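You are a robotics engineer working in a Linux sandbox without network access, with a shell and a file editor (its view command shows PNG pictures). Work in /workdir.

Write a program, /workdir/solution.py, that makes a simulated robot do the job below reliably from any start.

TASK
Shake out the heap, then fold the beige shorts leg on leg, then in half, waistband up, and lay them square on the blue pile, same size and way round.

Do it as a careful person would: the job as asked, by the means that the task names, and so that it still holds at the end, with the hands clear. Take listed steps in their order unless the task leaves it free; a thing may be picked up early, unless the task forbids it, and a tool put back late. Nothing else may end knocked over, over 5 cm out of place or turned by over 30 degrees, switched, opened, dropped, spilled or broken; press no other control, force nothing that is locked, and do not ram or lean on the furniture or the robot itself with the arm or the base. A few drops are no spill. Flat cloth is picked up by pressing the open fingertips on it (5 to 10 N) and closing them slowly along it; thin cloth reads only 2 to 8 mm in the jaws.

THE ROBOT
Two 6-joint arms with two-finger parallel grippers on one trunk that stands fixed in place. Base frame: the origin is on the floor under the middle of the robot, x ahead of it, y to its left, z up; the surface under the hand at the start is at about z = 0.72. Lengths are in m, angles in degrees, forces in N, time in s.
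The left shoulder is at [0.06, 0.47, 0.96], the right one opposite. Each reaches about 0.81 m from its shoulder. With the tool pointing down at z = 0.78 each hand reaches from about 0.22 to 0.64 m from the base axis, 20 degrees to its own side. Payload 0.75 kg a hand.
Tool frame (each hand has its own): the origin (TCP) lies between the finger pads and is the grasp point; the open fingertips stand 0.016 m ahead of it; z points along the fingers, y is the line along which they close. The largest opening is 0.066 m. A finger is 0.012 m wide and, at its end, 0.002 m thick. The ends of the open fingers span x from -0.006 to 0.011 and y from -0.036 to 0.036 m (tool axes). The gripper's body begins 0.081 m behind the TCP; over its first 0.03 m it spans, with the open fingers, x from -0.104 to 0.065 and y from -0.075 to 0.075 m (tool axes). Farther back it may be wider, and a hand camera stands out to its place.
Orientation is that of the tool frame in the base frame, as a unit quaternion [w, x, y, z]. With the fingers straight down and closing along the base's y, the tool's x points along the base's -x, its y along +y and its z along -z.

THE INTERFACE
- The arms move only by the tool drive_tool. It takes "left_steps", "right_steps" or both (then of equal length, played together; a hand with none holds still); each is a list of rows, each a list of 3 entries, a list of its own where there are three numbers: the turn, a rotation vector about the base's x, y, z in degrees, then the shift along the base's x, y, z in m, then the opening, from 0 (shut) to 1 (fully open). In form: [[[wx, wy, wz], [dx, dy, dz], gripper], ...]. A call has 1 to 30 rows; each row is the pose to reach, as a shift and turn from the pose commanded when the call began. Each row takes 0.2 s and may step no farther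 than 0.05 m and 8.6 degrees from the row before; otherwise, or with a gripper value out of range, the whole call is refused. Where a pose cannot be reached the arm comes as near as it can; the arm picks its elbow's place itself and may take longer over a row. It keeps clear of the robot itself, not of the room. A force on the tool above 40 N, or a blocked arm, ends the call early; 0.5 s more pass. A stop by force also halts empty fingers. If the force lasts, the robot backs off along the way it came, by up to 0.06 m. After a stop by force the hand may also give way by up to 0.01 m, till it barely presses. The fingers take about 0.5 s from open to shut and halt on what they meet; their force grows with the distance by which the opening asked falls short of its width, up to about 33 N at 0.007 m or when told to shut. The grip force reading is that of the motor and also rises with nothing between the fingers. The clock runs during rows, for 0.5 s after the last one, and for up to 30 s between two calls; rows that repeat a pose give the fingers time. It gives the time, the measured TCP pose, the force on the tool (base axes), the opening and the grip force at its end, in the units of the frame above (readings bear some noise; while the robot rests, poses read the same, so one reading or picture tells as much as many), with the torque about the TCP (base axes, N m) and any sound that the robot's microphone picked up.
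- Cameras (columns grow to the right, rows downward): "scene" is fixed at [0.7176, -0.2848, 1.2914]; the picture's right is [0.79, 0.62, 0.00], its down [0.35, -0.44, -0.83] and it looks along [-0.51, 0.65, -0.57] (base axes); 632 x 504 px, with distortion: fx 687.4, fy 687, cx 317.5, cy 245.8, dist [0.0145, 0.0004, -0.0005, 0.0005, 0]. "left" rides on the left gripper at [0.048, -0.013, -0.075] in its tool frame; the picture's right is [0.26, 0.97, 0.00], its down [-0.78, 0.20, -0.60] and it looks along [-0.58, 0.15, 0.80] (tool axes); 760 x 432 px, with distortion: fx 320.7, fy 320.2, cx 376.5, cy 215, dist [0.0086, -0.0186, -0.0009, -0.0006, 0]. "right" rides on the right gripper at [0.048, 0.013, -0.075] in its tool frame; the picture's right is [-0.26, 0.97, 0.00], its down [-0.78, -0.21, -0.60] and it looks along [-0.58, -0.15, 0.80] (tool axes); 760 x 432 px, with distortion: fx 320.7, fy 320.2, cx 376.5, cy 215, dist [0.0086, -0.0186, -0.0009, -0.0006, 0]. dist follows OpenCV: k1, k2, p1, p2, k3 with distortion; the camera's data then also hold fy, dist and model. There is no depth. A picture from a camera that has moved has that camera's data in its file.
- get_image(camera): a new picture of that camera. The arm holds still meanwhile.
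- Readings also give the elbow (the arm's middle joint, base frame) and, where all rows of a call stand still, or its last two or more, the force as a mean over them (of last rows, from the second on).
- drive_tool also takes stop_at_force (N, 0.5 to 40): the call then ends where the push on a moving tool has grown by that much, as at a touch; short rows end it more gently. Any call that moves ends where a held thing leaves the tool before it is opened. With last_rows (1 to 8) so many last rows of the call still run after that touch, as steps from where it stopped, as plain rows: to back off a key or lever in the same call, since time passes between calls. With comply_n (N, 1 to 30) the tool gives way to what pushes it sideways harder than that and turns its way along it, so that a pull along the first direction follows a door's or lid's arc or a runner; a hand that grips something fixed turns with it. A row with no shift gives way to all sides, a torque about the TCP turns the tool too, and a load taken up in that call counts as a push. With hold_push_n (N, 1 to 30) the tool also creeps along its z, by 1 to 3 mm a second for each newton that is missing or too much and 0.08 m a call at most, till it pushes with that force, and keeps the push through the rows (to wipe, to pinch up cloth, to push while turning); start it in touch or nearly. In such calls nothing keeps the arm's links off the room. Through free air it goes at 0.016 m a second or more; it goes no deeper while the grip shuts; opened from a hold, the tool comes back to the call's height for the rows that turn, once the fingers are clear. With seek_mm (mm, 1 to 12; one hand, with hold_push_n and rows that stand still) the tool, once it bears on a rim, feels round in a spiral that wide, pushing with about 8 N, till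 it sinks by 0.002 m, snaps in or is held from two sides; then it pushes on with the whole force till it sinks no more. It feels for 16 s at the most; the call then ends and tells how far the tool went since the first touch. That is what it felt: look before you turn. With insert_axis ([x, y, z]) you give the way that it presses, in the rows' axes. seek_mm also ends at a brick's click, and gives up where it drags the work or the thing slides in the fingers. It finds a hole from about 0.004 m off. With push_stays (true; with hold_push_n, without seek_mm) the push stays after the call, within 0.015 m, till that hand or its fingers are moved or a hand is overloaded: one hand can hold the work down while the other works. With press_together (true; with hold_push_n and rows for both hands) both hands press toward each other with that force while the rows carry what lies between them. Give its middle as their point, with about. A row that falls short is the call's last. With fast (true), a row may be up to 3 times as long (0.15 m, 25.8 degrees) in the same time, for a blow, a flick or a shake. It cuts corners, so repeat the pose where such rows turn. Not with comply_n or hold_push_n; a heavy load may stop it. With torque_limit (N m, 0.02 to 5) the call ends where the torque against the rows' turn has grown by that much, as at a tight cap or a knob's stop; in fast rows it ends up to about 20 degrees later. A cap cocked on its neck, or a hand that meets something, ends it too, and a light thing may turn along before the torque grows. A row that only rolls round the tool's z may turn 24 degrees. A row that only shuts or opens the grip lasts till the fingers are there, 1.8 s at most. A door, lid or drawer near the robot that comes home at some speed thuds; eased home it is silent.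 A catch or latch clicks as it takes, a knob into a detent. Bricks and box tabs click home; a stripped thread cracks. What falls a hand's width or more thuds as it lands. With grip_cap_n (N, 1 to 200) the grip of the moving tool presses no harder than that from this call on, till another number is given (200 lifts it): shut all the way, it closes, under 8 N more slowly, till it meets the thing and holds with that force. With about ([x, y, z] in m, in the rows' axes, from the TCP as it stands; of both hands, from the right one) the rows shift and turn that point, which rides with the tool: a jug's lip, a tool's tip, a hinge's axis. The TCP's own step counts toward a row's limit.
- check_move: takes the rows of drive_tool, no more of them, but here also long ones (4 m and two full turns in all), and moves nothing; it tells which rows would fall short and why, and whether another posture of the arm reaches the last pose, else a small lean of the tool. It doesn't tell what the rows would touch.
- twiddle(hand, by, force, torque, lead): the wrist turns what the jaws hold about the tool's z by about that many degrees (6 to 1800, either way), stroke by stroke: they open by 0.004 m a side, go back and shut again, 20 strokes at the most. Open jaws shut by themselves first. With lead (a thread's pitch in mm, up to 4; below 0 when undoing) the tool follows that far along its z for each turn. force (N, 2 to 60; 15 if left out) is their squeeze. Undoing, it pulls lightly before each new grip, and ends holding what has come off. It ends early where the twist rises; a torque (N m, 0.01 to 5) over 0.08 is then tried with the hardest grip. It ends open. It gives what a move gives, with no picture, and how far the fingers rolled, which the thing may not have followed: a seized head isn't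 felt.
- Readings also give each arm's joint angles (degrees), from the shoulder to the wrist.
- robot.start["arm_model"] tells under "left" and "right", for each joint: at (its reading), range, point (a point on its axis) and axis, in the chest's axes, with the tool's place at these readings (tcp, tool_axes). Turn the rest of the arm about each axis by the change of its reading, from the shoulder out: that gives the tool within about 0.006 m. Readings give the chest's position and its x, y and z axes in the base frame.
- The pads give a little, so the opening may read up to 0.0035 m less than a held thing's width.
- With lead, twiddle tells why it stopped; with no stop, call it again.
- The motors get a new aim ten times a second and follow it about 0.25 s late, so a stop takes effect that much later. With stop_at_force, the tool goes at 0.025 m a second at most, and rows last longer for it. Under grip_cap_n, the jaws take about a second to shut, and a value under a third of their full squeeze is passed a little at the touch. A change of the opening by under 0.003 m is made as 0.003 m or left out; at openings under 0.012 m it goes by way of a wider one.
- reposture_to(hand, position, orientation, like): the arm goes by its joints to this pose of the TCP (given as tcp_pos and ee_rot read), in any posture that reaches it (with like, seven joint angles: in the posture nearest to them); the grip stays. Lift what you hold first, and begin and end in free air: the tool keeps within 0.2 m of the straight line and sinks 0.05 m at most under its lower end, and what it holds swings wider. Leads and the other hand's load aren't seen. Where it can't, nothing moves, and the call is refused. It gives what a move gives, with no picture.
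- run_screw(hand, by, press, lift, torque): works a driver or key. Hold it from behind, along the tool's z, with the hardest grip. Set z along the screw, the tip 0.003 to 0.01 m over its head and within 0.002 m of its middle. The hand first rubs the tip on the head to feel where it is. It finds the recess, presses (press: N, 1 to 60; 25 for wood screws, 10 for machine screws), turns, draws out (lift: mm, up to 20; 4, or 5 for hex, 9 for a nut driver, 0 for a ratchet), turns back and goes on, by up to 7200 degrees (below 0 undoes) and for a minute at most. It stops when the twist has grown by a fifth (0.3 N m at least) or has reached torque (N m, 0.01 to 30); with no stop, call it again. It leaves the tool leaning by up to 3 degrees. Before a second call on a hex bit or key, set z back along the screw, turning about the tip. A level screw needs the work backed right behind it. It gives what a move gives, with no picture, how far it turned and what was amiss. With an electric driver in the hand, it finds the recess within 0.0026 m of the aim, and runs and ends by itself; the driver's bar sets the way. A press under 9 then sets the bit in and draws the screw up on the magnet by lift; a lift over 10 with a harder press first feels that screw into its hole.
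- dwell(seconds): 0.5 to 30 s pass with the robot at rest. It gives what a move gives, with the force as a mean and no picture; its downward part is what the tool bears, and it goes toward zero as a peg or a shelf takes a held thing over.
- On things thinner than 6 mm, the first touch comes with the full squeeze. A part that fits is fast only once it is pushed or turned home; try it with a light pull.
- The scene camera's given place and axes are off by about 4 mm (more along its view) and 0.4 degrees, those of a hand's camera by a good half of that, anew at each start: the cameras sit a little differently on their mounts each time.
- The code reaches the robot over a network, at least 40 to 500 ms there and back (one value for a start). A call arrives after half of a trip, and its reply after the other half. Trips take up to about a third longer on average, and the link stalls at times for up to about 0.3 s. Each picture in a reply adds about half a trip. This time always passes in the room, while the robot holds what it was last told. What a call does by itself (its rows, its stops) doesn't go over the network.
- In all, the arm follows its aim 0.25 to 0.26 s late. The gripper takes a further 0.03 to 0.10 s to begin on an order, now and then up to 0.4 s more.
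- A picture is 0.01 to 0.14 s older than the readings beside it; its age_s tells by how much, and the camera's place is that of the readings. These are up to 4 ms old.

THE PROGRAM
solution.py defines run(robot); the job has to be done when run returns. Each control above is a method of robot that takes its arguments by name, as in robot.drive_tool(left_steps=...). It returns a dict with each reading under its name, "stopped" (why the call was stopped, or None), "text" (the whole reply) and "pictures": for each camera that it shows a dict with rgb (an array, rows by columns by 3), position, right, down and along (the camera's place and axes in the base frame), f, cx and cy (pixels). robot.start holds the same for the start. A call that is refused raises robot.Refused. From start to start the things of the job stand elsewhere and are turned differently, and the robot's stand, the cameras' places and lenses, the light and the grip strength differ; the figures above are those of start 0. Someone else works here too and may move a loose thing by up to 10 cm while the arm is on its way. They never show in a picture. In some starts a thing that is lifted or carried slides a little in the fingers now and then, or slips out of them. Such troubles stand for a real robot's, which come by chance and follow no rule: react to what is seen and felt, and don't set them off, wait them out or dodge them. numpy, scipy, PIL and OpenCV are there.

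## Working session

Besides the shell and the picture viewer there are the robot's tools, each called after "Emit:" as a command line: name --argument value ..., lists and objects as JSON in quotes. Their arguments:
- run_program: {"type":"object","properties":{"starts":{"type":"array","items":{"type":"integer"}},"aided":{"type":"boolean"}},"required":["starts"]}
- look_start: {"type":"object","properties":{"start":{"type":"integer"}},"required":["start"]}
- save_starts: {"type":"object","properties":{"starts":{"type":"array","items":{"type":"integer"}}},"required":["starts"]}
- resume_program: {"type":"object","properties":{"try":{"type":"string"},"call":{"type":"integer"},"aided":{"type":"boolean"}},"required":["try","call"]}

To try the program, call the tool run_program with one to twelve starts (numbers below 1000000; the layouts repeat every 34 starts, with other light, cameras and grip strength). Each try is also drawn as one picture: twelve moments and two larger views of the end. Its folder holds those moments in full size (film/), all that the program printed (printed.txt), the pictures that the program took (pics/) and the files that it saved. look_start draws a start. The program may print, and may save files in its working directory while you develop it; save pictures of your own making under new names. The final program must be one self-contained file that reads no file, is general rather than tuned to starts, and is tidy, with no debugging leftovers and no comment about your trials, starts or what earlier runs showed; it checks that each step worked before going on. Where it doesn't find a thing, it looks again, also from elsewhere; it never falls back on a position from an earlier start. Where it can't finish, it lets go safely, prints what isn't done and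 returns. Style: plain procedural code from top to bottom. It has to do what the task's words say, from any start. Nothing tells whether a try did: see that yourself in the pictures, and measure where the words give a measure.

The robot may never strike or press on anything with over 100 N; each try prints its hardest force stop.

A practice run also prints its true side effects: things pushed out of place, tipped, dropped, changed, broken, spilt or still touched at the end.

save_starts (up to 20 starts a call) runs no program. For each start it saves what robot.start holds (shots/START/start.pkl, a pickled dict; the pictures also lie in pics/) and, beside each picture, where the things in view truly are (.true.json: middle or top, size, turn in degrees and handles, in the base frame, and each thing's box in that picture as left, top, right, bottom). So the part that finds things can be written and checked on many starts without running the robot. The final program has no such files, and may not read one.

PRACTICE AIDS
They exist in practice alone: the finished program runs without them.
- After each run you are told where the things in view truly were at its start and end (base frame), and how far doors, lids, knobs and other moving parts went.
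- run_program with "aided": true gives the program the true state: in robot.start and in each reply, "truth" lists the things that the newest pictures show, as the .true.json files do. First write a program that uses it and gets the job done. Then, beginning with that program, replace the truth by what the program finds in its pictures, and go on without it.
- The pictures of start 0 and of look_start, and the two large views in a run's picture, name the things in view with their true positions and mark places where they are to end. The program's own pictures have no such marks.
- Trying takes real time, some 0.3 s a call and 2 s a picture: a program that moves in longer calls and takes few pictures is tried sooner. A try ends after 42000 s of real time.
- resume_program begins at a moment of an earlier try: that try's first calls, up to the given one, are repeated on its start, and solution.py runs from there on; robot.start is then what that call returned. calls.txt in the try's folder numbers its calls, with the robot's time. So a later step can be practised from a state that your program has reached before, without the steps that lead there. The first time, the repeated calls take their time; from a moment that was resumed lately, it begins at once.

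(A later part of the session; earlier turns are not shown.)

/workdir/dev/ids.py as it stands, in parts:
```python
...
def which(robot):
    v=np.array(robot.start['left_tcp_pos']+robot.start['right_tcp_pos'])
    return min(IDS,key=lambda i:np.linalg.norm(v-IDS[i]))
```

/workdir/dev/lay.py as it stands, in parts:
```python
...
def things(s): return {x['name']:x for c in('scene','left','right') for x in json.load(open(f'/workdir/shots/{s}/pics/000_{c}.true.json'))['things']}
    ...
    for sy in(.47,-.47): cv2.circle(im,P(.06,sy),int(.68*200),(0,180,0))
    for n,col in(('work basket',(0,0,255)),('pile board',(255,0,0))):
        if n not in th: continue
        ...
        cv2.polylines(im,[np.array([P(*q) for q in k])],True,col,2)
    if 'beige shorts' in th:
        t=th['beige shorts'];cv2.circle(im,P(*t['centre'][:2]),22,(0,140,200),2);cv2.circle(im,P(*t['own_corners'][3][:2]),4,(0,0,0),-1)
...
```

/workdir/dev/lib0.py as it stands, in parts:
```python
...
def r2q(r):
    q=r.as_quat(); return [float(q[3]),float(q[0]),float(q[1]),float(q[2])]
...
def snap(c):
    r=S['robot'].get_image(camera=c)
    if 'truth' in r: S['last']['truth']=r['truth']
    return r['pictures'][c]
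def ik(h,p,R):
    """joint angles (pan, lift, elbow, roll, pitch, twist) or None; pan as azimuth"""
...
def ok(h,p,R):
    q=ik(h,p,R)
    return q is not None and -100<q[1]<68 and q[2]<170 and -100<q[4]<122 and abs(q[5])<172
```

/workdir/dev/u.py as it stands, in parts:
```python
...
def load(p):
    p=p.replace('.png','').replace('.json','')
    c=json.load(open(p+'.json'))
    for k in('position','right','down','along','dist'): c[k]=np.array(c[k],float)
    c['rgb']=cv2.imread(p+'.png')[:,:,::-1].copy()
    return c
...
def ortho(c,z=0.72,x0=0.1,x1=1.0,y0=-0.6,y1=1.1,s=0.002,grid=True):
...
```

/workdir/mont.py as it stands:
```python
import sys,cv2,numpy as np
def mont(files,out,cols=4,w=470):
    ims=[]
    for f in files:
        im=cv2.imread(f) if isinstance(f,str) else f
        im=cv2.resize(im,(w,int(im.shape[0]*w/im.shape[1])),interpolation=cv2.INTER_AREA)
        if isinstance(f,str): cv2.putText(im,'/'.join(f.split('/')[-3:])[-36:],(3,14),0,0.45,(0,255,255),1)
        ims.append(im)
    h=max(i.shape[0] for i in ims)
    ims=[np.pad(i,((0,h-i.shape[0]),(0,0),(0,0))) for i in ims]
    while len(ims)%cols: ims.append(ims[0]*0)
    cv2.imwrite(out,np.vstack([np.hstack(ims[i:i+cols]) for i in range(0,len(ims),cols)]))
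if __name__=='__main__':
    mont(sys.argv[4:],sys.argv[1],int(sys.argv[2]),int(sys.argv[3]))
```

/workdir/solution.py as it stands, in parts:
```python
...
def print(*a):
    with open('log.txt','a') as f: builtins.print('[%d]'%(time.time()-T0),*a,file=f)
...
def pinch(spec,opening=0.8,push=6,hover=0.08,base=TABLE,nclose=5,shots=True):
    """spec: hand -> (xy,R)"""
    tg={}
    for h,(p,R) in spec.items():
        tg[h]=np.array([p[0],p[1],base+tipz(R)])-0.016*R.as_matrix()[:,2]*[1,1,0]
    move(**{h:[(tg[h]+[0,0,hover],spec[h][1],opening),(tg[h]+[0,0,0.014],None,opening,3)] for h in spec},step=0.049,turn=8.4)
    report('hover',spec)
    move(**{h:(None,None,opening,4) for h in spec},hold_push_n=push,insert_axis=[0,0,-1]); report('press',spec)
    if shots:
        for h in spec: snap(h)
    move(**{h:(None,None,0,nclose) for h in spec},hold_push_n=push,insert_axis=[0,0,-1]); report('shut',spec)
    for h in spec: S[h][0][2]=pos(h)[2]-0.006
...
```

View /workdir/tmp/a.png

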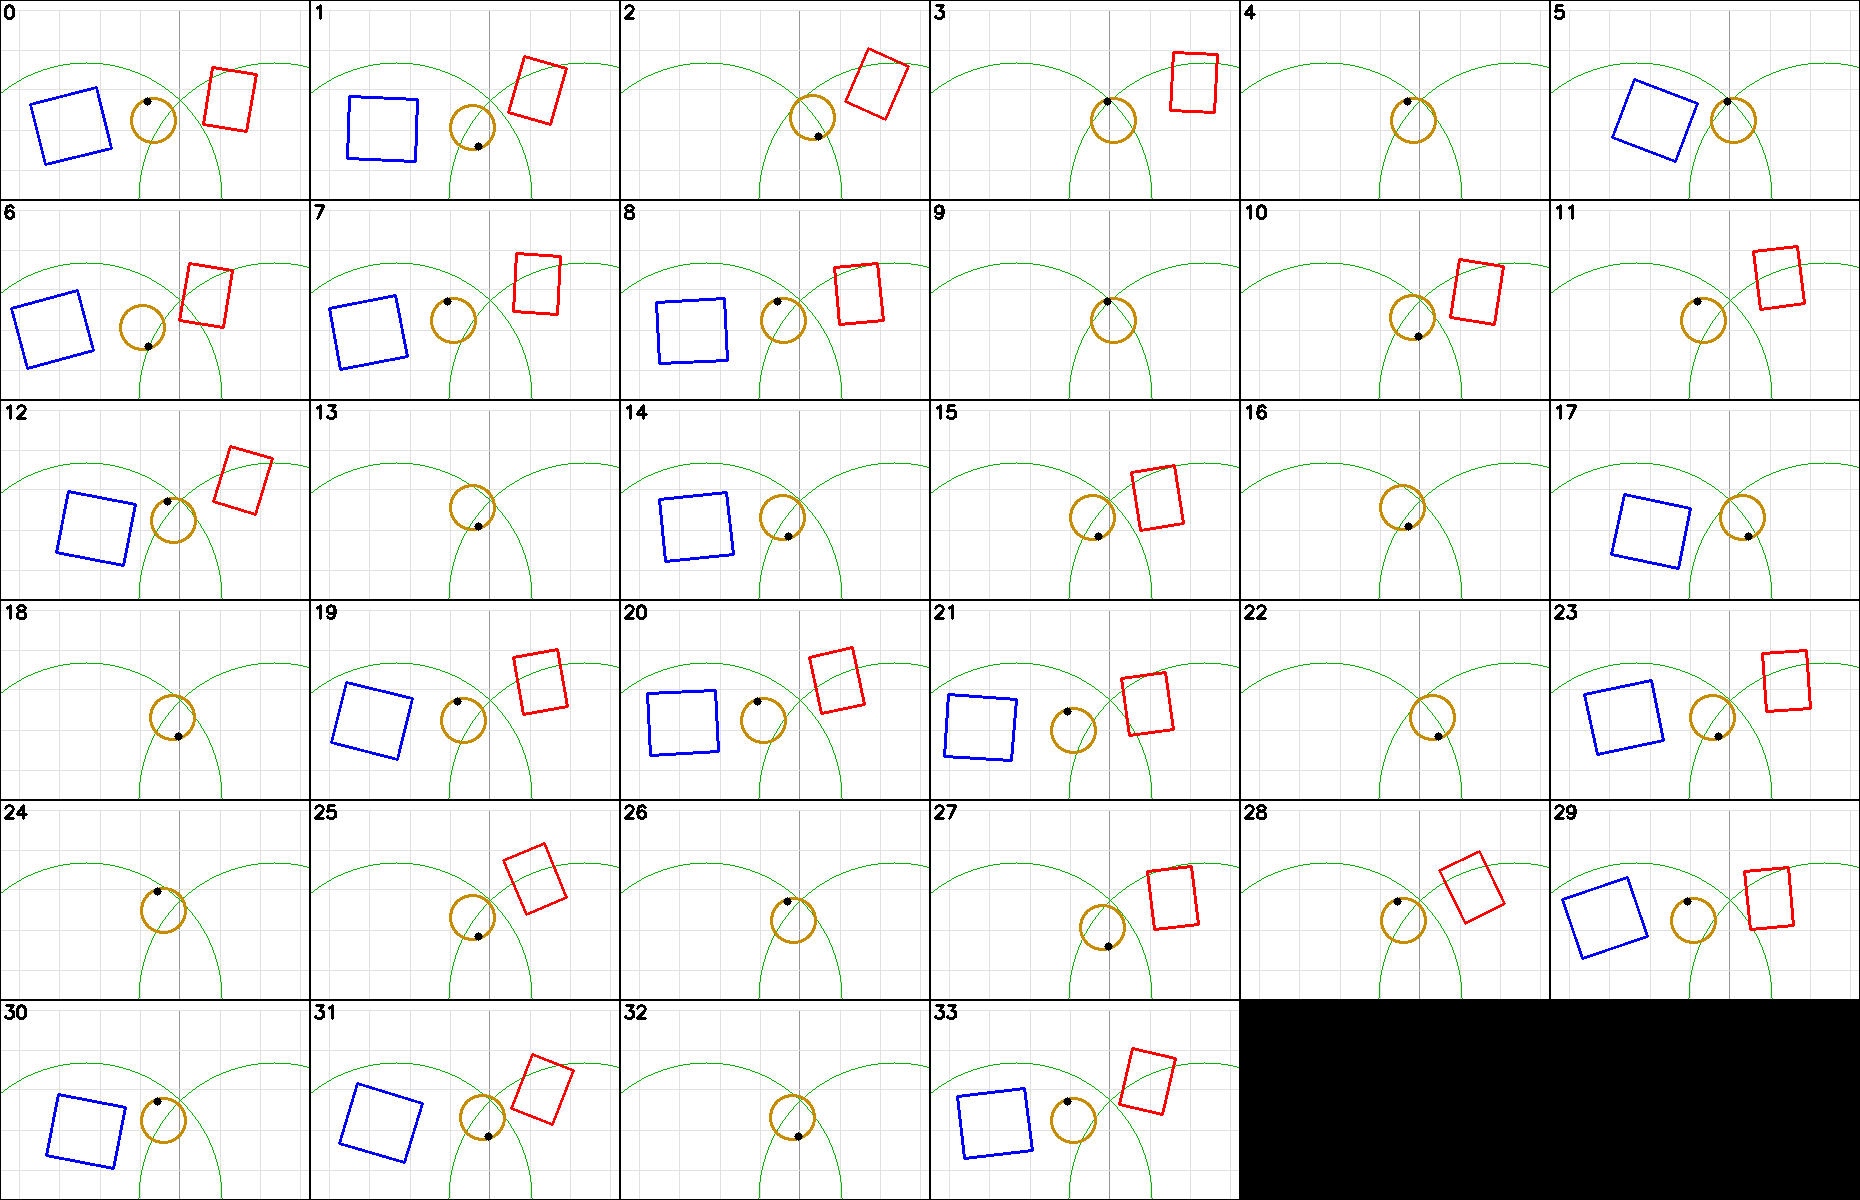

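```bash
cd /workdir && for s in 0 4 8 3 1; do echo == $s; grep -E "shut|shake|TRUTH|air" runs/007_start$s/log.txt | head -7 | cut -c1-150; done; python3 -c "
import sys;sys.path.insert(0,'dev')
from u import *
fs=[]
for s in (0,3,1,10):
    f=sorted(glob.glob(f'runs/008_start{s}/pics/*left.png'))
    fs+=f[1:5]
mont(fs,'tmp/a.png',4,480)
"
```

```text
== 0
[0]    TRUTH own [[0.403, 0.141, 0.721], [0.412, 0.012, 0.721], [0.517, 0.013, 0.726], [0.542, 0.161, 0.722]] neck [0.469, 0.055, 0.721] c [0.449, 0.1
[254] shut t=14.0 left pos [0.544 0.161 0.738] err [  2   0 -12] F [-3.1, 2.4, 10.6] w 0.0049 g 7.4
[355] shake t=18.9 left pos [0.408 0.053 1.431] err [ 8 -7 -9] F [-9.0, 12.6, -19.0] w 0.0043 g 5.3
[362]    TRUTH own [[0.381, -0.05, 0.974], [0.405, 0.14, 0.766], [0.288, 0.041, 1.088], [0.417, 0.038, 1.419]] neck [0.34, 0.013, 1.241] c [0.416, 0.0
[403]    TRUTH own [[0.396, -0.052, 0.974], [0.396, 0.117, 0.763], [0.307, 0.05, 1.083], [0.416, 0.038, 1.419]] neck [0.348, 0.017, 1.238] c [0.42, 0.
[450] air t=23.4 right pos [0.308 0.061 1.081] err [0 0 1] F [-6.8, -10.1, -1.2] w 0.0 g 25.0
[453]    TRUTH own [[0.363, -0.019, 0.972], [0.437, 0.13, 0.765], [0.341, 0.112, 1.083], [0.416, 0.038, 1.419]] neck [0.35, 0.055, 1.237] c [0.422, 0.
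== 4
[0]    TRUTH own [[0.403, 0.041, 0.721], [0.412, -0.089, 0.721], [0.517, -0.087, 0.726], [0.542, 0.061, 0.722]] neck [0.469, -0.045, 0.721] c [0.449, 
[324] shut t=12.8 left pos [0.532 0.061 0.74 ] err [  0   2 -13] F [-5.0, 5.9, 12.3] w 0.0086 g 3.6
[400] shake t=15.8 left pos [0.526 0.069 0.854] err [ -2   3 -18] F [-0.7, -0.6, -7.2] w 0.0 g 4.6
[402]    TRUTH own [[0.404, 0.041, 0.721], [0.436, -0.1, 0.721], [0.536, -0.078, 0.726], [0.55, 0.063, 0.722]] neck [0.479, -0.042, 0.722] c [0.45, 0.
[411]    TRUTH own [[0.404, 0.041, 0.721], [0.436, -0.1, 0.721], [0.536, -0.078, 0.726], [0.55, 0.063, 0.722]] neck [0.479, -0.042, 0.722] c [0.45, 0.
[413] air t=20.5 right pos [ 0.51  -0.142  0.793] err [0 0 0] F [4.8, 2.6, -6.7] w 0.066 g 0.0
[414]    TRUTH own [[0.404, 0.041, 0.721], [0.436, -0.1, 0.721], [0.536, -0.078, 0.726], [0.55, 0.063, 0.722]] neck [0.479, -0.042, 0.722] c [0.45, 0.
== 8
[0]    TRUTH own [[0.403, 0.091, 0.721], [0.412, -0.039, 0.721], [0.517, -0.037, 0.726], [0.542, 0.111, 0.722]] neck [0.469, 0.005, 0.721] c [0.449, 0
[113] shut t=7.4 left pos [0.539 0.108 0.742] err [  1  -2 -11] F [-14.1, 11.4, 9.7] w 0.0 g 19.7
[178] shake t=12.4 left pos [0.406 0.053 1.438] err [ 6 -7 -2] F [-7.8, 10.4, -15.1] w 0.0 g 19.6
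[181]    TRUTH own [[0.403, 0.091, 0.721], [0.413, -0.04, 0.721], [0.517, -0.038, 0.726], [0.546, 0.101, 0.722]] neck [0.468, 0.004, 0.721] c [0.449, 
[188]    TRUTH own [[0.403, 0.091, 0.721], [0.413, -0.04, 0.721], [0.517, -0.038, 0.726], [0.546, 0.101, 0.722]] neck [0.468, 0.004, 0.721] c [0.449, 
[192] air t=16.6 right pos [ 0.526 -0.064  0.808] err [0 0 0] F [10.2, 6.8, -7.9] w 0.0661 g 0.1
[193]    TRUTH own [[0.403, 0.091, 0.721], [0.413, -0.04, 0.721], [0.517, -0.038, 0.726], [0.546, 0.101, 0.722]] neck [0.468, 0.004, 0.721] c [0.449, 
== 3
[0]    TRUTH own [[0.403, -0.009, 0.721], [0.412, -0.139, 0.721], [0.517, -0.137, 0.726], [0.542, 0.011, 0.722]] neck [0.469, -0.095, 0.721] c [0.449,
[346] shut t=12.8 left pos [0.531 0.012 0.748] err [ 0 -2 -5] F [-6.1, 7.7, 13.5] w 0.0032 g 10.6
[479] shake t=17.7 left pos [0.402 0.055 1.425] err [  2  -5 -15] F [-9.1, 10.6, -19.3] w 0.0029 g 10.1
[486]    TRUTH own [[0.476, 0.093, 0.98], [0.337, -0.019, 0.777], [0.415, -0.052, 1.082], [0.417, 0.018, 1.412]] neck [0.445, -0.022, 1.219] c [0.397,
[516]    TRUTH own [[0.481, 0.065, 0.979], [0.32, -0.035, 0.781], [0.395, -0.063, 1.085], [0.416, 0.017, 1.413]] neck [0.433, -0.034, 1.222] c [0.396,
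[555] air t=22.3 right pos [ 0.4   -0.053  1.08 ] err [ 1  0 -2] F [-7.1, -6.7, -0.9] w 0.0 g 25.3
[558]    TRUTH own [[0.489, 0.086, 0.982], [0.328, -0.008, 0.778], [0.378, -0.019, 1.079], [0.416, 0.018, 1.412]] neck [0.426, -0.022, 1.217] c [0.4, 
== 1
[0]    TRUTH own [[0.457, 0.079, 0.721], [0.448, 0.209, 0.721], [0.343, 0.207, 0.726], [0.318, 0.059, 0.722]] neck [0.391, 0.165, 0.721] c [0.411, 0.0
[179] shut t=12.9 right pos [0.31  0.064 0.737] err [ -6   5 -14] F [-3.6, -4.9, 10.3] w 0.0023 g 10.2
[267] shake t=17.6 right pos [ 0.397 -0.046  1.38 ] err [-4 -8  5] F [-9.2, -11.0, -16.0] w 0.0 g 0.0
[270]    TRUTH own [[0.364, -0.105, 0.722], [0.436, 0.206, 0.722], [0.233, -0.103, 0.725], [0.379, 0.037, 0.749]] neck [0.323, -0.117, 0.735] c [0.367
[277]    TRUTH own [[0.364, -0.105, 0.722], [0.436, 0.206, 0.722], [0.233, -0.103, 0.725], [0.379, 0.037, 0.749]] neck [0.323, -0.117, 0.735] c [0.367
[279] air t=21.1 left pos [0.252 0.062 0.823] err [0 0 0] F [-4.9, 5.8, 3.8] w 0.0661 g 0.1
[279]    TRUTH own [[0.364, -0.105, 0.722], [0.436, 0.206, 0.722], [0.233, -0.103, 0.725], [0.379, 0.037, 0.749]] neck [0.323, -0.117, 0.735] c [0.367
```

View /workdir/tmp/a.png

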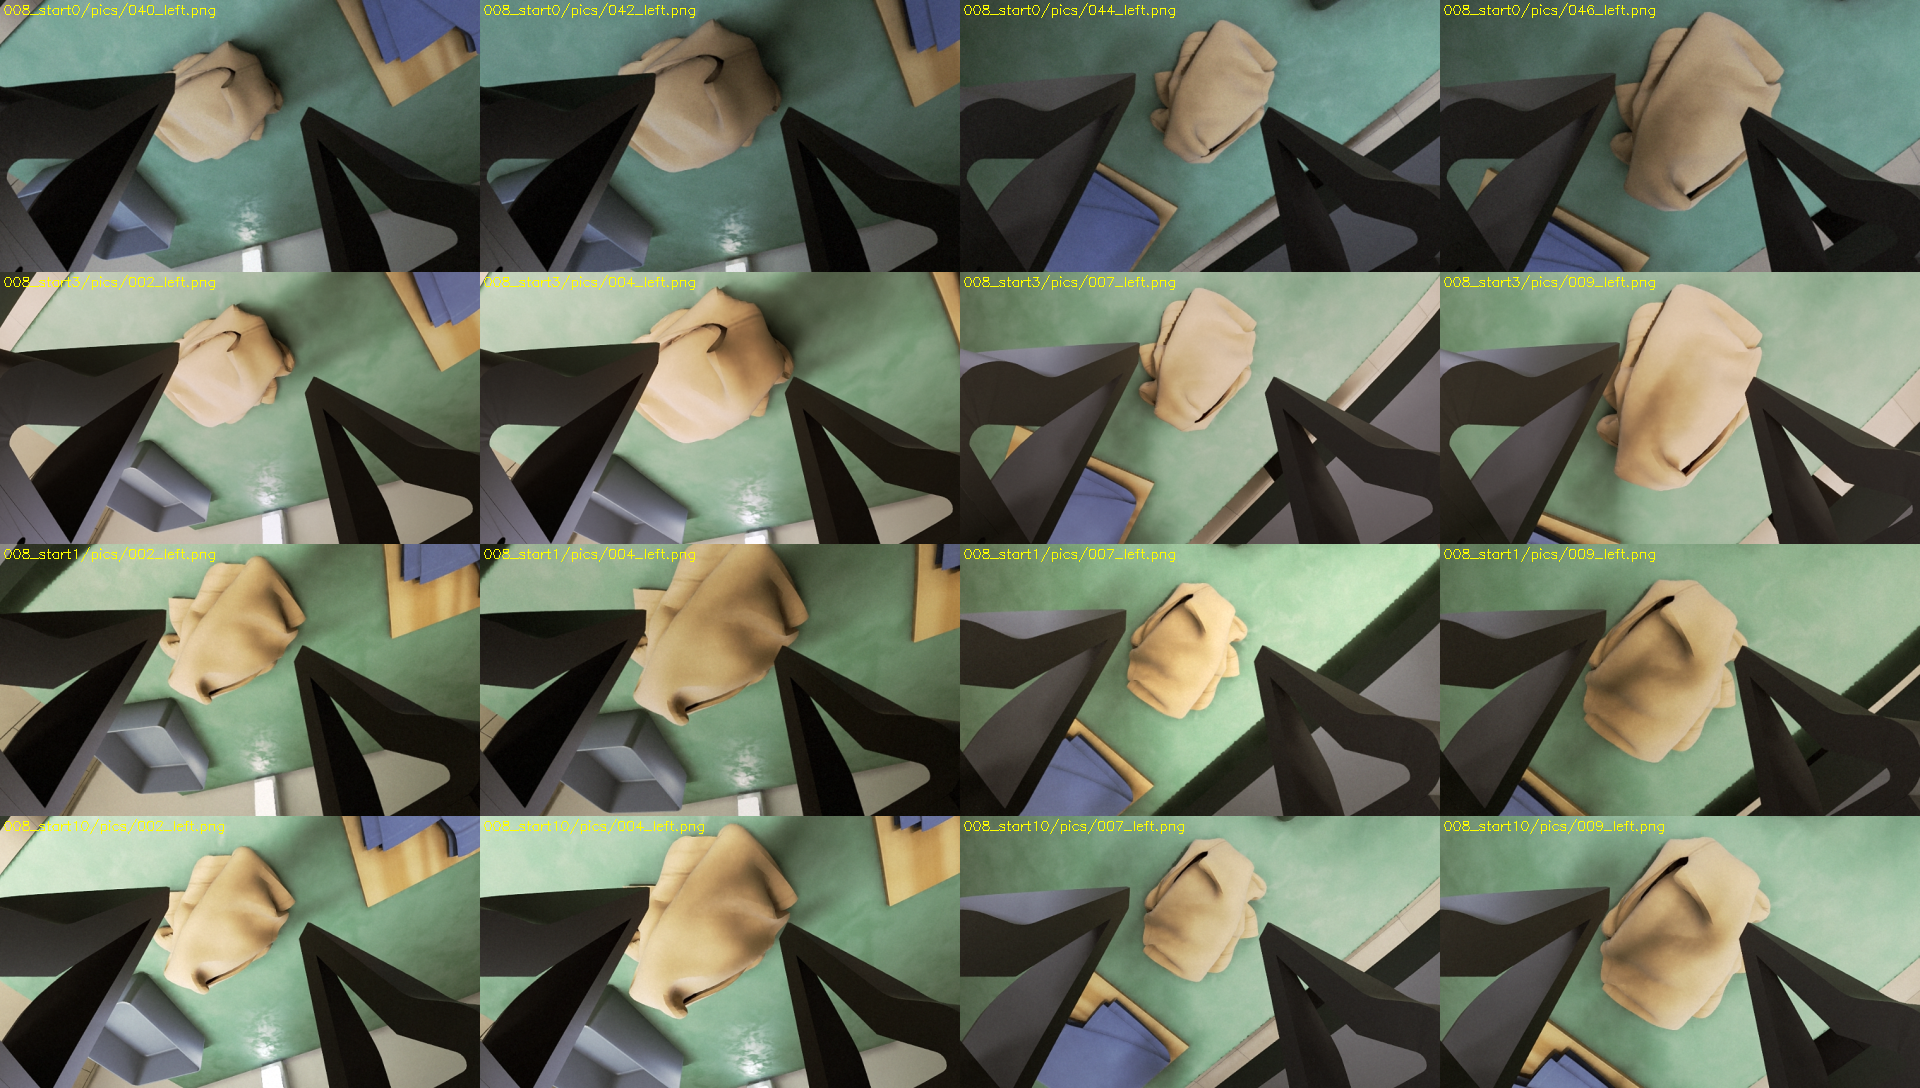

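```bash
cd /workdir && cat > dev/a_arm.py <<'E'
import cv2
import numpy as np
from scipy.optimize import least_squares
from scipy.spatial.transform import Rotation as Rot

HANDS = ('left', 'right')
SIDE = {'left': 1, 'right': -1}
OTHER = {'left': 'right', 'right': 'left'}
SHOULDER = {h: np.array([0.06, 0.47 * SIDE[h], 0.96]) for h in HANDS}
UPPER_ARM, FOREARM, HAND, ELBOW_OFFSET = 0.3059, 0.30, 0.20, 11.3
DOWN = Rot.from_quat([0, 1, 0, 0])
TABLE = 0.72
UP = np.array([0.0, 0.0, 1.0])

S = {}


# ---------------------------------------------------------------- geometry

def wrap(angle):
    return (angle + 180) % 360 - 180


def heading(v):
    return np.degrees(np.arctan2(v[1], v[0]))


def towards(angle):
    return np.array([np.cos(np.radians(angle)), np.sin(np.radians(angle))])


def unit(v):
    return np.asarray(v, float) / (np.linalg.norm(v, axis=-1, keepdims=True) + 1e-12)


def at(xy, z):
    return np.array([xy[0], xy[1], z], float)


def turn_z(angle):
    return Rot.from_euler('z', angle, degrees=True)


def orient(yaw, lean=0, lean_to=0):
    """Tool pointing down, its -x along yaw, then tipped so that it points towards lean_to."""
    return Rot.from_rotvec(np.radians(lean) * at(towards(lean_to - 90), 0)) * turn_z(yaw) * DOWN


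def azimuth(h, p):
    return heading(np.asarray(p)[:2] - SHOULDER[h][:2])


def radial(h, p, lean=0, twist=0):
    """Tool leaning outward in the plane of the arm."""
    return orient(azimuth(h, p) + twist, lean, azimuth(h, p))


def forward(h, q):
    """Tool pose from pan, lift, elbow, roll, pitch and twist."""
    upper = Rot.from_euler('ZY', [q[0], q[1] + ELBOW_OFFSET], degrees=True)
    fore = Rot.from_euler('ZY', [q[0], q[1] + q[2]], degrees=True)
    tool = fore * Rot.from_euler('ZYZ', q[3:], degrees=True)
    return SHOULDER[h] + upper.apply(UP * UPPER_ARM) + fore.apply(UP * FOREARM) + tool.apply(UP * HAND), tool


def reachable(h, p, tool, spare=0.0):
    """Whether the arm takes this pose with some room left in every joint."""
    wrist = np.asarray(p) - HAND * tool.apply(UP) - SHOULDER[h]
    out = np.hypot(wrist[0], wrist[1]) + spare
    d = np.hypot(out, wrist[2])
    if not 0.13 < d < 0.592 or out < 0.08:
        return False
    bend = np.pi - np.arccos((UPPER_ARM ** 2 + FOREARM ** 2 - d * d) / (2 * UPPER_ARM * FOREARM))
    lift = np.arctan2(out, wrist[2]) - np.arccos((UPPER_ARM ** 2 + d * d - FOREARM ** 2) / (2 * UPPER_ARM * d))
    fore = Rot.from_euler('ZY', [np.arctan2(wrist[1], wrist[0]), lift + bend])
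    roll, pitch, twist = (fore.inv() * tool).as_euler('ZYZ', degrees=True)
    if abs(roll) > 100:
        pitch, twist = -pitch, wrap(twist + 180)
    return np.degrees(lift) - ELBOW_OFFSET < 68 and -100 < pitch < 122 and abs(twist) < 172


def reach_pose(h, p, yaw, least_lean=0):
    """Pose at p with the least outward lean that reaches it; p is drawn in if no lean does."""
    p = np.array(p, float)
    twist = np.clip(yaw - azimuth(h, p), -168, 168)
    for _ in range(60):
        for lean in range(least_lean, 46 if p[2] < 0.83 else 91, 3):
            if reachable(h, p, radial(h, p, lean, twist), 0.012):
                return p, radial(h, p, lean, twist)
        p[:2] -= 0.005 * towards(azimuth(h, p))
    return p, radial(h, p, 45, twist)


# ---------------------------------------------------------------- moving

def measured(h):
    w, x, y, z = S['reply'][h + '_ee_rot']
    return [np.array(S['reply'][h + '_tcp_pos']), Rot.from_quat([x, y, z, w])]


def between(h, a, b, s):
    """Pose part way from a to b; the tool turns relative to the plane of the arm."""
    ends = [(turn_z(-azimuth(h, e[0])) * e[1] * DOWN.inv()).as_euler('YXZ') for e in (a, b)]
    p = a[0] + (b[0] - a[0]) * s
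    tool = turn_z(azimuth(h, p)) * Rot.from_euler('YXZ', ends[0] + (ends[1] - ends[0]) * s) * DOWN
    return [p, tool, a[2] + (b[2] - a[2]) * s]


def row_size(a, b):
    return np.linalg.norm(a[0] - b[0]), np.degrees((a[1] * b[1].inv()).magnitude())


def way(p=None, tool=None, grip=None, step=0.048, rows=1):
    """A waypoint; what is left out stays as it is. step is the longest row, rows their least number."""
    return [None if p is None else np.array(p, float), tool, grip, step, rows]


def move(ways, hold=0, **options):
    """Drives each hand through its waypoints, all in step. False if the robot stopped early."""
    path = {h: [S[h]] for h in ways}
    for points in zip(*ways.values()):
        goal = {h: [old if new is None else new for old, new in zip(path[h][-1], w)] for h, w in zip(ways, points)}
        n = max(max(w[4], int(np.ceil(row_size(path[h][-1], goal[h])[0] / w[3] - 1e-6))) for h, w in zip(ways, points))
        while True:
            part = {h: [between(h, path[h][-1], goal[h], i / n) for i in range(n + 1)] for h in ways}
            if all(row_size(a, b)[1] < 24 for rows in part.values() for a, b in zip(rows, rows[1:])):
                break
            n += 1
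        for h in ways:
            path[h] += part[h][1:]
    sizes = np.array([row_size(a, b) for rows in path.values() for a, b in zip(rows, rows[1:])])
    if (sizes > [0.0495, 8.5]).any():
        options['fast'] = True
    path = {h: rows[1:] + rows[-1:] * hold for h, rows in path.items()}
    while any(path.values()):
        steps = {h + '_steps': [[np.degrees((r[1] * S[h][1].inv()).as_rotvec()).round(4).tolist(),
                                 (r[0] - S[h][0]).round(6).tolist(), float(np.clip(r[2], 0, 1))]
                                for r in path[h][:30]] for h in ways}
        reply = S['reply'] = S['robot'].drive_tool(**steps, **options)
        if reply['stopped'] or any('reach' in key for key in reply):
            note('STOPPED', reply['stopped'], [key for key in reply if 'reach' in key])  # DEV
            for h in ways:
                S[h] = measured(h) + [S[h][2]]
            return False
        for h in ways:
            S[h], path[h] = path[h][:30][-1], path[h][30:]
    return True

E
cat > dev/devlib.py <<'E'
import time,pickle
T0=time.time(); TR={}; LOG=[]
def note(*a):
    with open('log.txt','a') as f: print('[%d|%.1f]'%(time.time()-T0,S['reply']['time_s']),*[np.round(x,3).tolist() if isinstance(x,(np.ndarray,float)) else x for x in a],file=f)
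def report(tag,hands=HANDS):
    r=S['reply']
    for h in hands: note(tag,h,measured(h)[0],'err',np.round((measured(h)[0]-S[h][0])*1000).astype(int),'Fz',r[h+'_force'][2],'w',r[h+'_width']*1000,'g',r[h+'_grasp_force'])
def absorb(r):
    for t in r.get('truth',[]) or []:
        if t['name'].startswith('folded') and t['centre'][2]<0.745: continue
        TR[t['name']]=t
def truth(tag=''):
    t=TR.get('beige shorts')
    if t: note('  TRUTH',tag,t['own_corners'],'neck',t['neck'],'top',t['top_z'],'open',t['lies_open'],{k:v for k,v in t.items() if k not in('name','box','own_corners','neck','centre','top_z','lies_open','corners')} or '')
    return t
def record(h,r,tag):
    absorb(r)
    LOG.append(dict(h=h,tag=tag,q=S['reply'].get(h+'_joint angles'),truth=dict(TR),t=S['reply']['time_s'],reply={k:v for k,v in S['reply'].items() if k not in('pictures','text','truth')},pos=r['pictures'][h]['position']))
    pickle.dump(LOG,open('log.pkl','wb'))
E
cat > dev/e6.py <<'E'
def snap(h,tag):
    r=S['robot'].get_image(camera=h); record(h,r,tag)
def look_way(h,xy,height=0.45):
    twist=165*SIDE[h]; a=azimuth(h,xy)
    for back in np.arange(0,0.4,0.01):
        for lean in (33,39,45):
            p=at(np.asarray(xy)[:2]-back*towards(a),TABLE+height-0.09); tool=radial(h,p,lean,twist)
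            if reachable(h,p,tool,0.015): return way(p,tool,1,0.12)
def rest_way(h):
    p=np.array([0.33,0.42*SIDE[h],1.08]); return way(p,radial(h,p,15,60*SIDE[h]),1,0.12)
def pinch_tool(h,xy,yaws,z=TABLE):
    best=None
    for k,yaw in enumerate(yaws):
        for off in (0,10,-10,20,-20,30,-30,45,-45):
            y=yaw+off; to=y if abs(wrap(y-azimuth(h,xy)))<90 else y+180
            for lean in range(0,51,5):
                tool=orient(y,lean,to); cost=abs(off)*1.5+lean+k*25
                if (best is None or cost<best[0]) and reachable(h,touch_point(xy,tool,z)-0.01*UP,tool,0.008): best=(cost,tool,yaw); break
    if best is None: note('UNREACHABLE',h,xy); raise SystemExit
    return best[1],best[2]
def touch_point(xy,tool,z):
    M=tool.as_matrix(); tip=0.016*M[:,2]
    return at(np.asarray(xy)[:2]-tip[:2],z-tip[2]-min(M[2,0]*0.011,-M[2,0]*0.006))
def pinch(spec,z=TABLE,hover=0.08,opening=1.0,push=5,gap=0.014):
    tg={h:touch_point(xy,tool,z) for h,(xy,tool) in spec.items()}
    move({h:[way(tg[h]+UP*(hover+0.04),spec[h][1],1,0.1),way(tg[h]+UP*hover)] for h in spec})
    for h in spec: snap(h,'hover')
    move({h:[way(tg[h]+UP*gap,None,opening,0.035)] for h in spec})
    move({h:[way(rows=4)] for h in spec},hold_push_n=push,insert_axis=[0,0,-1]); report('press',spec)
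    for h in spec: S[h][0]=at(S[h][0],measured(h)[0][2]-0.006)
    move({h:[way(grip=0.2)] for h in spec})
    S['cap']=61-S['cap']
    move({h:[way(S[h][0]+0.006*UP,grip=0)] for h in spec},hold=2); report('shut',spec)
    move({h:[way(rows=2),way(S[h][0]+0.03*UP,rows=2)] for h in spec},grip_cap_n=S['cap']); report('lift',spec)
    return all(S['reply'][h+'_width']>0.0005 for h in spec)
def carry(h,p,yaw,step=0.048,rows=1,lean=0): return way(*reach_pose(h,p,yaw,lean),None,step,rows)
def shake(hands,n=2,amp=0.1):
    move({h:[way(S[h][0]-UP*amp*k,step=0.149) for _ in range(n) for k in (1,0)] for h in hands},hold=1); report('shake',hands)
def release(hands,back=(0,0)):
    move({h:[way(grip=1),way(),way(S[h][0]+at(back,0.03)),way(S[h][0]+at(back,0.12))] for h in hands})
def pair(yaws,yc,half,pts):
    return {h:[carry(h,[x,yc+SIDE[h]*half,z],yaws[h],step,lean=lean) for x,z,step,lean in pts] for h in HANDS}
def look2(xy,tag,height=0.45):
    move({h:[look_way(h,[xy[0],max(xy[1]+0.1,0.13) if h=='left' else min(xy[1]-0.15,-0.1)],height)] for h in HANDS},hold=1)
    for h in HANDS+('scene',): snap(h,tag)
    t=truth(tag); return np.array(t['own_corners'])[:,:2],np.array(t['neck'])[:2],np.array(t['centre'])[:2]
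def corner_grip(h,c,along,body,depth=0.04,inset=0.017,first=None):
    d=unit(along-c); n=np.array([-d[1],d[0]]); n*=np.sign(n@(body-c))
    xy=c+d*inset+n*(depth-0.033); yaws=sorted([heading(d),wrap(heading(d)+180)],key=lambda y:abs(wrap(y-(azimuth(h,xy) if first is None else first))))
    tool,yaw=pinch_tool(h,xy,yaws)
    return (xy,tool),abs(wrap(yaw-heading(d)))<90
def run(robot):
    try: go(robot)
    except SystemExit: pass
def go(robot):
    S.update(robot=robot,reply=robot.start,cap=30); absorb(robot.start)
    for h in HANDS: S[h]=measured(h)+[1.0]
    for h in HANDS+('scene',): record(h,robot.start,'start')
    n=which(robot); v=STARTS.index(n); note('start',n,'variant',v)
    for x,y,z,lean,tw in ((0.35,0.4,1.12,15,-80),(0.32,0.22,1.15,5,0),(0.35,0.42,1.12,15,80),(0.42,0.48,1.15,30,165),(0.42,0.15,1.13,38,165)):
        move({h:[way([x,y*SIDE[h],z],radial(h,[x,y*SIDE[h]],lean,tw*SIDE[h]),1,0.1)] for h in HANDS},hold=1)
        for h in HANDS: snap(h,'survey')
    t=truth('heap'); c=np.array(t['centre'])[:2]; own=np.array(t['own_corners'])[:,:2]; hy=c[1]
    move({'left':[look_way('left',c,0.36)],'right':[rest_way('right')]},hold=1); snap('left','heap')
    t=truth('heap'); c=np.array(t['centre'])[:2]; own=np.array(t['own_corners'])[:,:2]
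    for k in range(2):
        d=unit(c-own[3]); spec,same=corner_grip('left',own[3],c,own[3]+[-d[1],d[0]],0.036,0.008)
        if pinch({'left':spec},hover=0.12): break
        release(['left']); snap('left','miss'); t=truth(); c=np.array(t['centre'])[:2]; own=np.array(t['own_corners'])[:,:2]
    else: return
    yaws={'left':-90 if same else 90}
    fin=(-200 if v%2==0 else -20)+(0 if same else 180)
    if fin<-180: fin=-185
    move({'left':[carry('left',S['left'][0]+0.15*UP,fin*0.5+0.5*(azimuth('left',own[3])+wrap(heading(d)+(0 if same else 180)-azimuth('left',own[3]))),lean=21),carry('left',[0.38,0.12,1.43],fin,0.08)]}); shake(['left']); snap('scene','hang'); truth('hang')
    w=np.array([0.38 if v%2==0 else 0.31,min(hy-0.06,0.06)]); u=towards(72)
    move({'left':[carry('left',at(w-u*(w[1]+0.08),1.33),fin,0.11),carry('left',at(w-u*(w[1]+0.19),1.19),fin,0.1),carry('left',at(w+u*0.1,0.93),fin),carry('left',at(w+u*0.33,0.83),fin)]}); report('fan',['left'])
    move({'right':[look_way('right',w,0.36)]},hold=1); snap('right','fan'); snap('scene','fan'); t=truth('fan')
    own=np.array(t['own_corners'])[:,:2]
    if own[2][0]<0.27:
        move({'left':[carry('left',S['left'][0]+[0.15,0.02,0],fin)]}); snap('right','fan'); t=truth('fan2'); own=np.array(t['own_corners'])[:,:2]
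    for k in range(2):
        spec,same=corner_grip('right',own[2],np.array(t['neck'])[:2],np.array(t['centre'])[:2])
        if pinch({'right':spec}): break
        release(['right']); snap('right','miss'); t=truth(); own=np.array(t['own_corners'])[:,:2]
    else: return
    yaws['right']=90 if same else -90
    b=TR['work basket']; a=np.radians(b['yaw']); edge=b['centre'][1]+0.145*abs(np.sin(a))+0.11*np.cos(a)
    mirror=v>=8
    yc=0.0 if mirror else float(np.clip(edge+0.26,0.02,0.2)); note('yc',yc,'basket edge',edge); half=0.17
    move(pair(yaws,yc,half-0.02,[(0.36,1.0,0.06,21)])); move(pair(yaws,yc,half,[(0.33,1.3,0.08,42)])); report('spread'); shake(HANDS,3); snap('scene','spread'); truth('spread')
    xw=0.28
    fling=[[(0.44,1.29,.149,51),(0.56,1.25,.149,60),(0.65,1.17,.149,66),(0.66,1.06,.149,60),(0.60,0.97,.149,48)],[(0.66,1.2,.1,66),(0.68,1.1,.1,60),(0.60,0.97,.05,48)]][v//2%2]
    move(pair(yaws,yc,half,fling+[(0.42,0.84,.048,21),(xw+0.03,0.78,.04,0),(xw,0.745,.03,0)])); report('laid')
    release(HANDS)
    own,neck,c=look2([0.48,yc],'flat',0.5)
    h='right' if mirror else 'left'; g=OTHER[h]; i,j=(2,3) if (own[2][1]-own[3][1])*SIDE[h]>0 else (3,2)
    move({g:[rest_way(g)]})
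    spec,same=corner_grip(h,own[i],own[j],c,first=90*SIDE[h])
    if not pinch({h:spec}): return
    d=unit(own[j]-own[i]); a,bb=spec[0],spec[0]+d*(np.linalg.norm(own[j]-own[i])-0.034); y0=wrap(heading(d)+(0 if same else 180)); m=(a+bb)/2; r=np.linalg.norm(a-bb)/2
    pts=[carry(h,at(m-d*r*np.cos(np.radians(k))+[(0.02,0.06)[v%2]*np.sin(np.radians(k)),0],0.748+0.8*r*np.sin(np.radians(k))),y0-SIDE[h]*k,0.04) for k in (30,60,90,120,150,180)]
    move({h:pts}); report('over',[h]); release([h])
    own,neck,c=look2([0.4,yc-0.1*SIDE[h]],'leg',0.42)
    cor=(own[2]+own[3])/2
    sg,s1=corner_grip(g,cor,neck,c,0.047,0.022); sh,s2=corner_grip(h,neck,cor,c,0.047,0.022)
    spec={}
    for k,s in ((g,sg),(h,sh)):
        yaw=heading((neck-cor) if k==g else (cor-neck))
        for lean in range(25,51,5):
            tool=orient(yaw,lean,yaw)
            if reachable(k,touch_point(s[0],tool,TABLE)-0.01*UP,tool,0.008): break
        spec[k]=(s[0],tool)
    if not pinch(spec,gap=0.018): return
    half=np.linalg.norm(sg[0]-sh[0])/2; note('half',half); yaws={'left':-90,'right':90}
    y2=float(np.clip(edge+(0.25 if mirror else 0.14),-0.03,0.12))
    move(pair(yaws,y2,half,[(0.36,0.95,0.06,33),(0.36,1.29,0.08,51)])); shake(HANDS,3); snap('scene','half'); truth('halfhang')
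    move(pair(yaws,y2,half,[(0.31,1.21,.03,45),(0.36,1.16,.025,45),(0.46,1.08,.035,45),(0.56,0.98,.035,45)]),hold=1); snap('scene','z'); truth('z')
    move(pair(yaws,y2,half,[(0.46,0.93,.035,39),(0.36,0.85,.035,33),(0.30,0.78,.03,33),(xw,0.748,.02,33)])); report('folded')
    release(HANDS)
    own,neck,c=look2([0.4,y2],'folded',0.42)
    k=np.array(TR['beige shorts']['corners'])[:,:2]; note('corners',k)
    move({'left':[look_way('left',c,0.42)],'right':[rest_way('right')]},hold=1); snap('left','folded1')
    far=k[np.argsort(k[:,0])[2:]]; xf=far[:,0].mean() if np.ptp(far[:,0])<0.05 else far[:,0].max(); ym=y2+(-1 if mirror else 1)*0.04
    depth=(0.045,0.06)[v//2%2]
    xy=np.array([xf-depth+0.033,ym]); tool,yaw=pinch_tool('left',xy,[-90])
    if not pinch({'left':(xy,tool)},gap=0.03,push=7): return
    P=TR['folded blue shorts']; pu=towards(P['yaw']+90); pc=np.array(P['centre'][:2])+towards(P['yaw']+180)*0.025*(-1 if mirror else 1); end=pc-pu*(0.139-0.025); y1=P['yaw']+180; note('pile',P)
    if v%2==0:
        pts=[carry('left',at(xy-[0.08,0],0.9),-90),carry('left',at(xy-[0.1,0],1.08),-90),carry('left',at(end+pu*0.29,1.08),y1),carry('left',at(end+pu*0.29,1.04),y1,rows=4),carry('left',at(end+pu*0.2,0.96),y1,0.03),carry('left',at(end+pu*0.05,0.83),y1,0.03),carry('left',at(end,0.79),y1,0.02)]
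    else:
        pts=[carry('left',at(xy,0.86),-90),carry('left',[0.6,ym+0.1,0.93],-30),carry('left',[0.66,(ym+0.1+pc[1])/2,0.95],10),carry('left',at(end+pu*0.33,0.95),50),carry('left',at(end+pu*0.2,0.9),y1,0.03),carry('left',at(end+pu*0.05,0.82),y1,0.03),carry('left',at(end,0.79),y1,0.02)]
    move({'left':pts[:4],'right':[way([0.33,-0.1,1.0],orient(60,50),1,0.1)]*4}); snap('right','carry'); snap('scene','carry')
    move({'left':pts[4:]}); report('placed',['left']); release(['left'])
    move({'left':[look_way('left',pc,0.48)]},hold=1); snap('left','end'); snap('right','end'); truth('end'); note('corners',TR['beige shorts']['corners'])
STARTS=[0,1,6,8,12,14,10,21,3,5,17,27]
E
cat > dev/mock.py <<'E'
import sys,pickle,json,numpy as np,os
from scipy.spatial.transform import Rotation as Rot
sys.path.insert(0,'/workdir/dev')
import lib0
from lay import things
class R:
    class Refused(Exception): pass
    def __init__(s,n):
        s.start=pickle.load(open(f'/workdir/shots/{n}/start.pkl','rb')); th=things(n); y=th['beige shorts']['centre'][1]
        th.setdefault('work basket',dict(name='work basket',centre=[0.6,y-0.36,0.765],yaw=0))
        b=th.get('pile board',dict(centre=[0.43,y+0.44],yaw=-90)); th['folded blue shorts']=dict(name='folded blue shorts',centre=b['centre'][:2]+[0.752],yaw=b['yaw'])
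        s.start['truth']=list(th.values()); s.th=th
        s.r=dict(s.start); s.n=n
    def drive_tool(s,fast=False,**k):
        r=dict(s.r); n=0
        assert not (fast and 'hold_push_n' in k)
        for h in('left','right'):
            rows=k.get(h+'_steps')
            if rows is None: continue
            assert 1<=len(rows)<=30 and n in(0,len(rows)); n=len(rows)
            p0=np.array(g['S'][h][0]);R0=g['S'][h][1];pp,RR=p0,R0;bad=0
            for w,d,gr in rows:
                p=p0+d;Q=Rot.from_rotvec(np.radians(w))*R0
                assert np.linalg.norm(p-pp)<=(0.15 if fast else 0.05) and np.degrees((Q*RR.inv()).magnitude())<=(25.8 if fast else 8.6)
                if not lib0.ok(h,p,Q) and not bad: print(s.n,'t',round(r['time_s'],1),'unreach',h,p.round(3),lib0.ik(h,p,Q));bad=1
                pp,RR=p,Q
            if 'hold_push_n' in k: p=p-[0,0,0.012]
            r[h+'_tcp_pos']=p.tolist();r[h+'_ee_rot']=lib0.r2q(Q);r[h+'_width']=max(gr*0.066,0.004)
        r['time_s']+=0.2*n+0.7;s.r=r;return dict(r)
    def get_image(s,camera):
        import inspect
        tag=inspect.stack()[1].frame.f_locals.get('tag'); L=[f.frame.f_locals for f in inspect.stack() if f.function=='go'][0]; t=s.th['beige shorts']
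        def put(o,nk,c): t.update(own_corners=[list(p)+[0.72] for p in o],neck=list(nk)+[.72],centre=list(c)+[.72])
        if tag=='fan': w=L['w']+[0.1*(1 if L['v']%2 else -1),0]; put([w,w,w,w+[.1,.33]],w+[0.03,.17],L['w'])
        if tag=='flat': y=L['yc']; put([(.7,y+.3),(.7,y-.3),(.26,y-.19),(.26,y+.19)],(.26,y),(.5,y))
        if tag=='leg': y=L['yc']; e=y-.19*(1 if L['h']=='left' else -1); put([(.7,y+.3),(.7,y-.3),(.26,e),(.26,e)],(.26,y),(.5,y))
        if tag=='folded': y=L['y2']; t['corners']=[[.26,y,0],[.26,y+.1,0],[.53,y,0],[.53,y+.1,0]]
        s.r['time_s']+=0.3
        return {'pictures':s.start['pictures'],'truth':s.start['truth']}
    def check_move(s,**k): return {'text':''}
    def dwell(s,seconds): s.r['time_s']+=seconds; return dict(s.r)
os.chdir('/workdir/tmp')
for n in map(int,sys.argv[1:]):
    g={};exec(compile(open('/workdir/solution.py').read(),'/workdir/solution.py','exec'),g); r=R(n); g['run'](r); print(n,'time',r.r['time_s'])
E
cat dev/a_arm.py dev/devlib.py dev/ids.py dev/e6.py > solution.py; rm -f tmp/log.txt; python3 dev/mock.py 0 1 6 8 12 14 10 21 3 5 17 27; grep UNREACH tmp/log.txt
```

```text
0 time 131.99999999999997
1 time 129.79999999999998
6 time 133.6
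8 time 130.79999999999998
12 time 130.99999999999997
14 time 129.6
10 time 132.19999999999996
21 time 131.39999999999998
3 time 130.79999999999998
5 time 128.6
17 time 131.59999999999997
27 time 129.99999999999997
```

```bash
cd /workdir && python3 -c "
import sys;sys.path.insert(0,'dev')
from u import *
ims=[]
for f,c in (('008_start0/pics/046_left',(0.47,0.13)),('008_start3/pics/009_left',(0.47,-0.02)),('008_start1/pics/002_left',(0.39,0.09))):
    ims.append(ortho(load('runs/'+f),0.722,c[0]-.16,c[0]+.16,c[1]-.16,c[1]+.16,0.0006))
mont(ims,'tmp/a.png',3,530)
"
```

```text
(no output)
```

View /workdir/tmp/a.png

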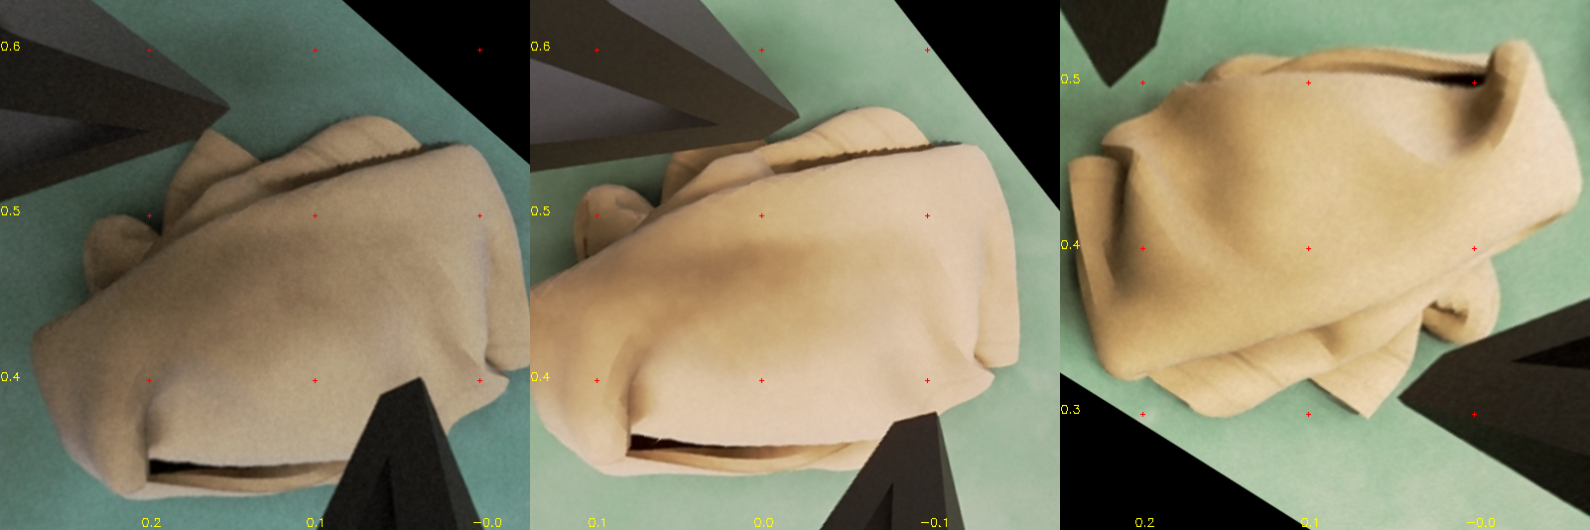

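```bash
cd /workdir && python3 - <<'E'
s=open('dev/e6.py').read()
s=s.replace("0.036,0.008)","0.033,0.008)")
s=s.replace("""    fin=(-200 if v%2==0 else -20)+(0 if same else 180)
    if fin<-180: fin=-185
""","""    fin=(-108,-60,-150)[v%3]+(0 if same else 180)
""")
s=s.replace("[0.38 if v%2==0 else 0.31,min","[0.33,min")
open('dev/e6.py','w').write(s)
E
cat dev/a_arm.py dev/devlib.py dev/ids.py dev/e6.py > solution.py; rm -f tmp/log.txt; python3 dev/mock.py 0 1 6 8 12 14 10 21 3 5 17 27; grep UNREACH tmp/log.txt
```

```text
0 time 133.79999999999995
1 time 129.79999999999998
6 time 135.19999999999996
8 time 130.79999999999998
12 time 132.59999999999997
14 time 129.6
10 time 133.59999999999994
21 time 131.39999999999998
3 time 132.59999999999997
5 time 128.6
17 time 133.39999999999995
27 time 129.99999999999997
```

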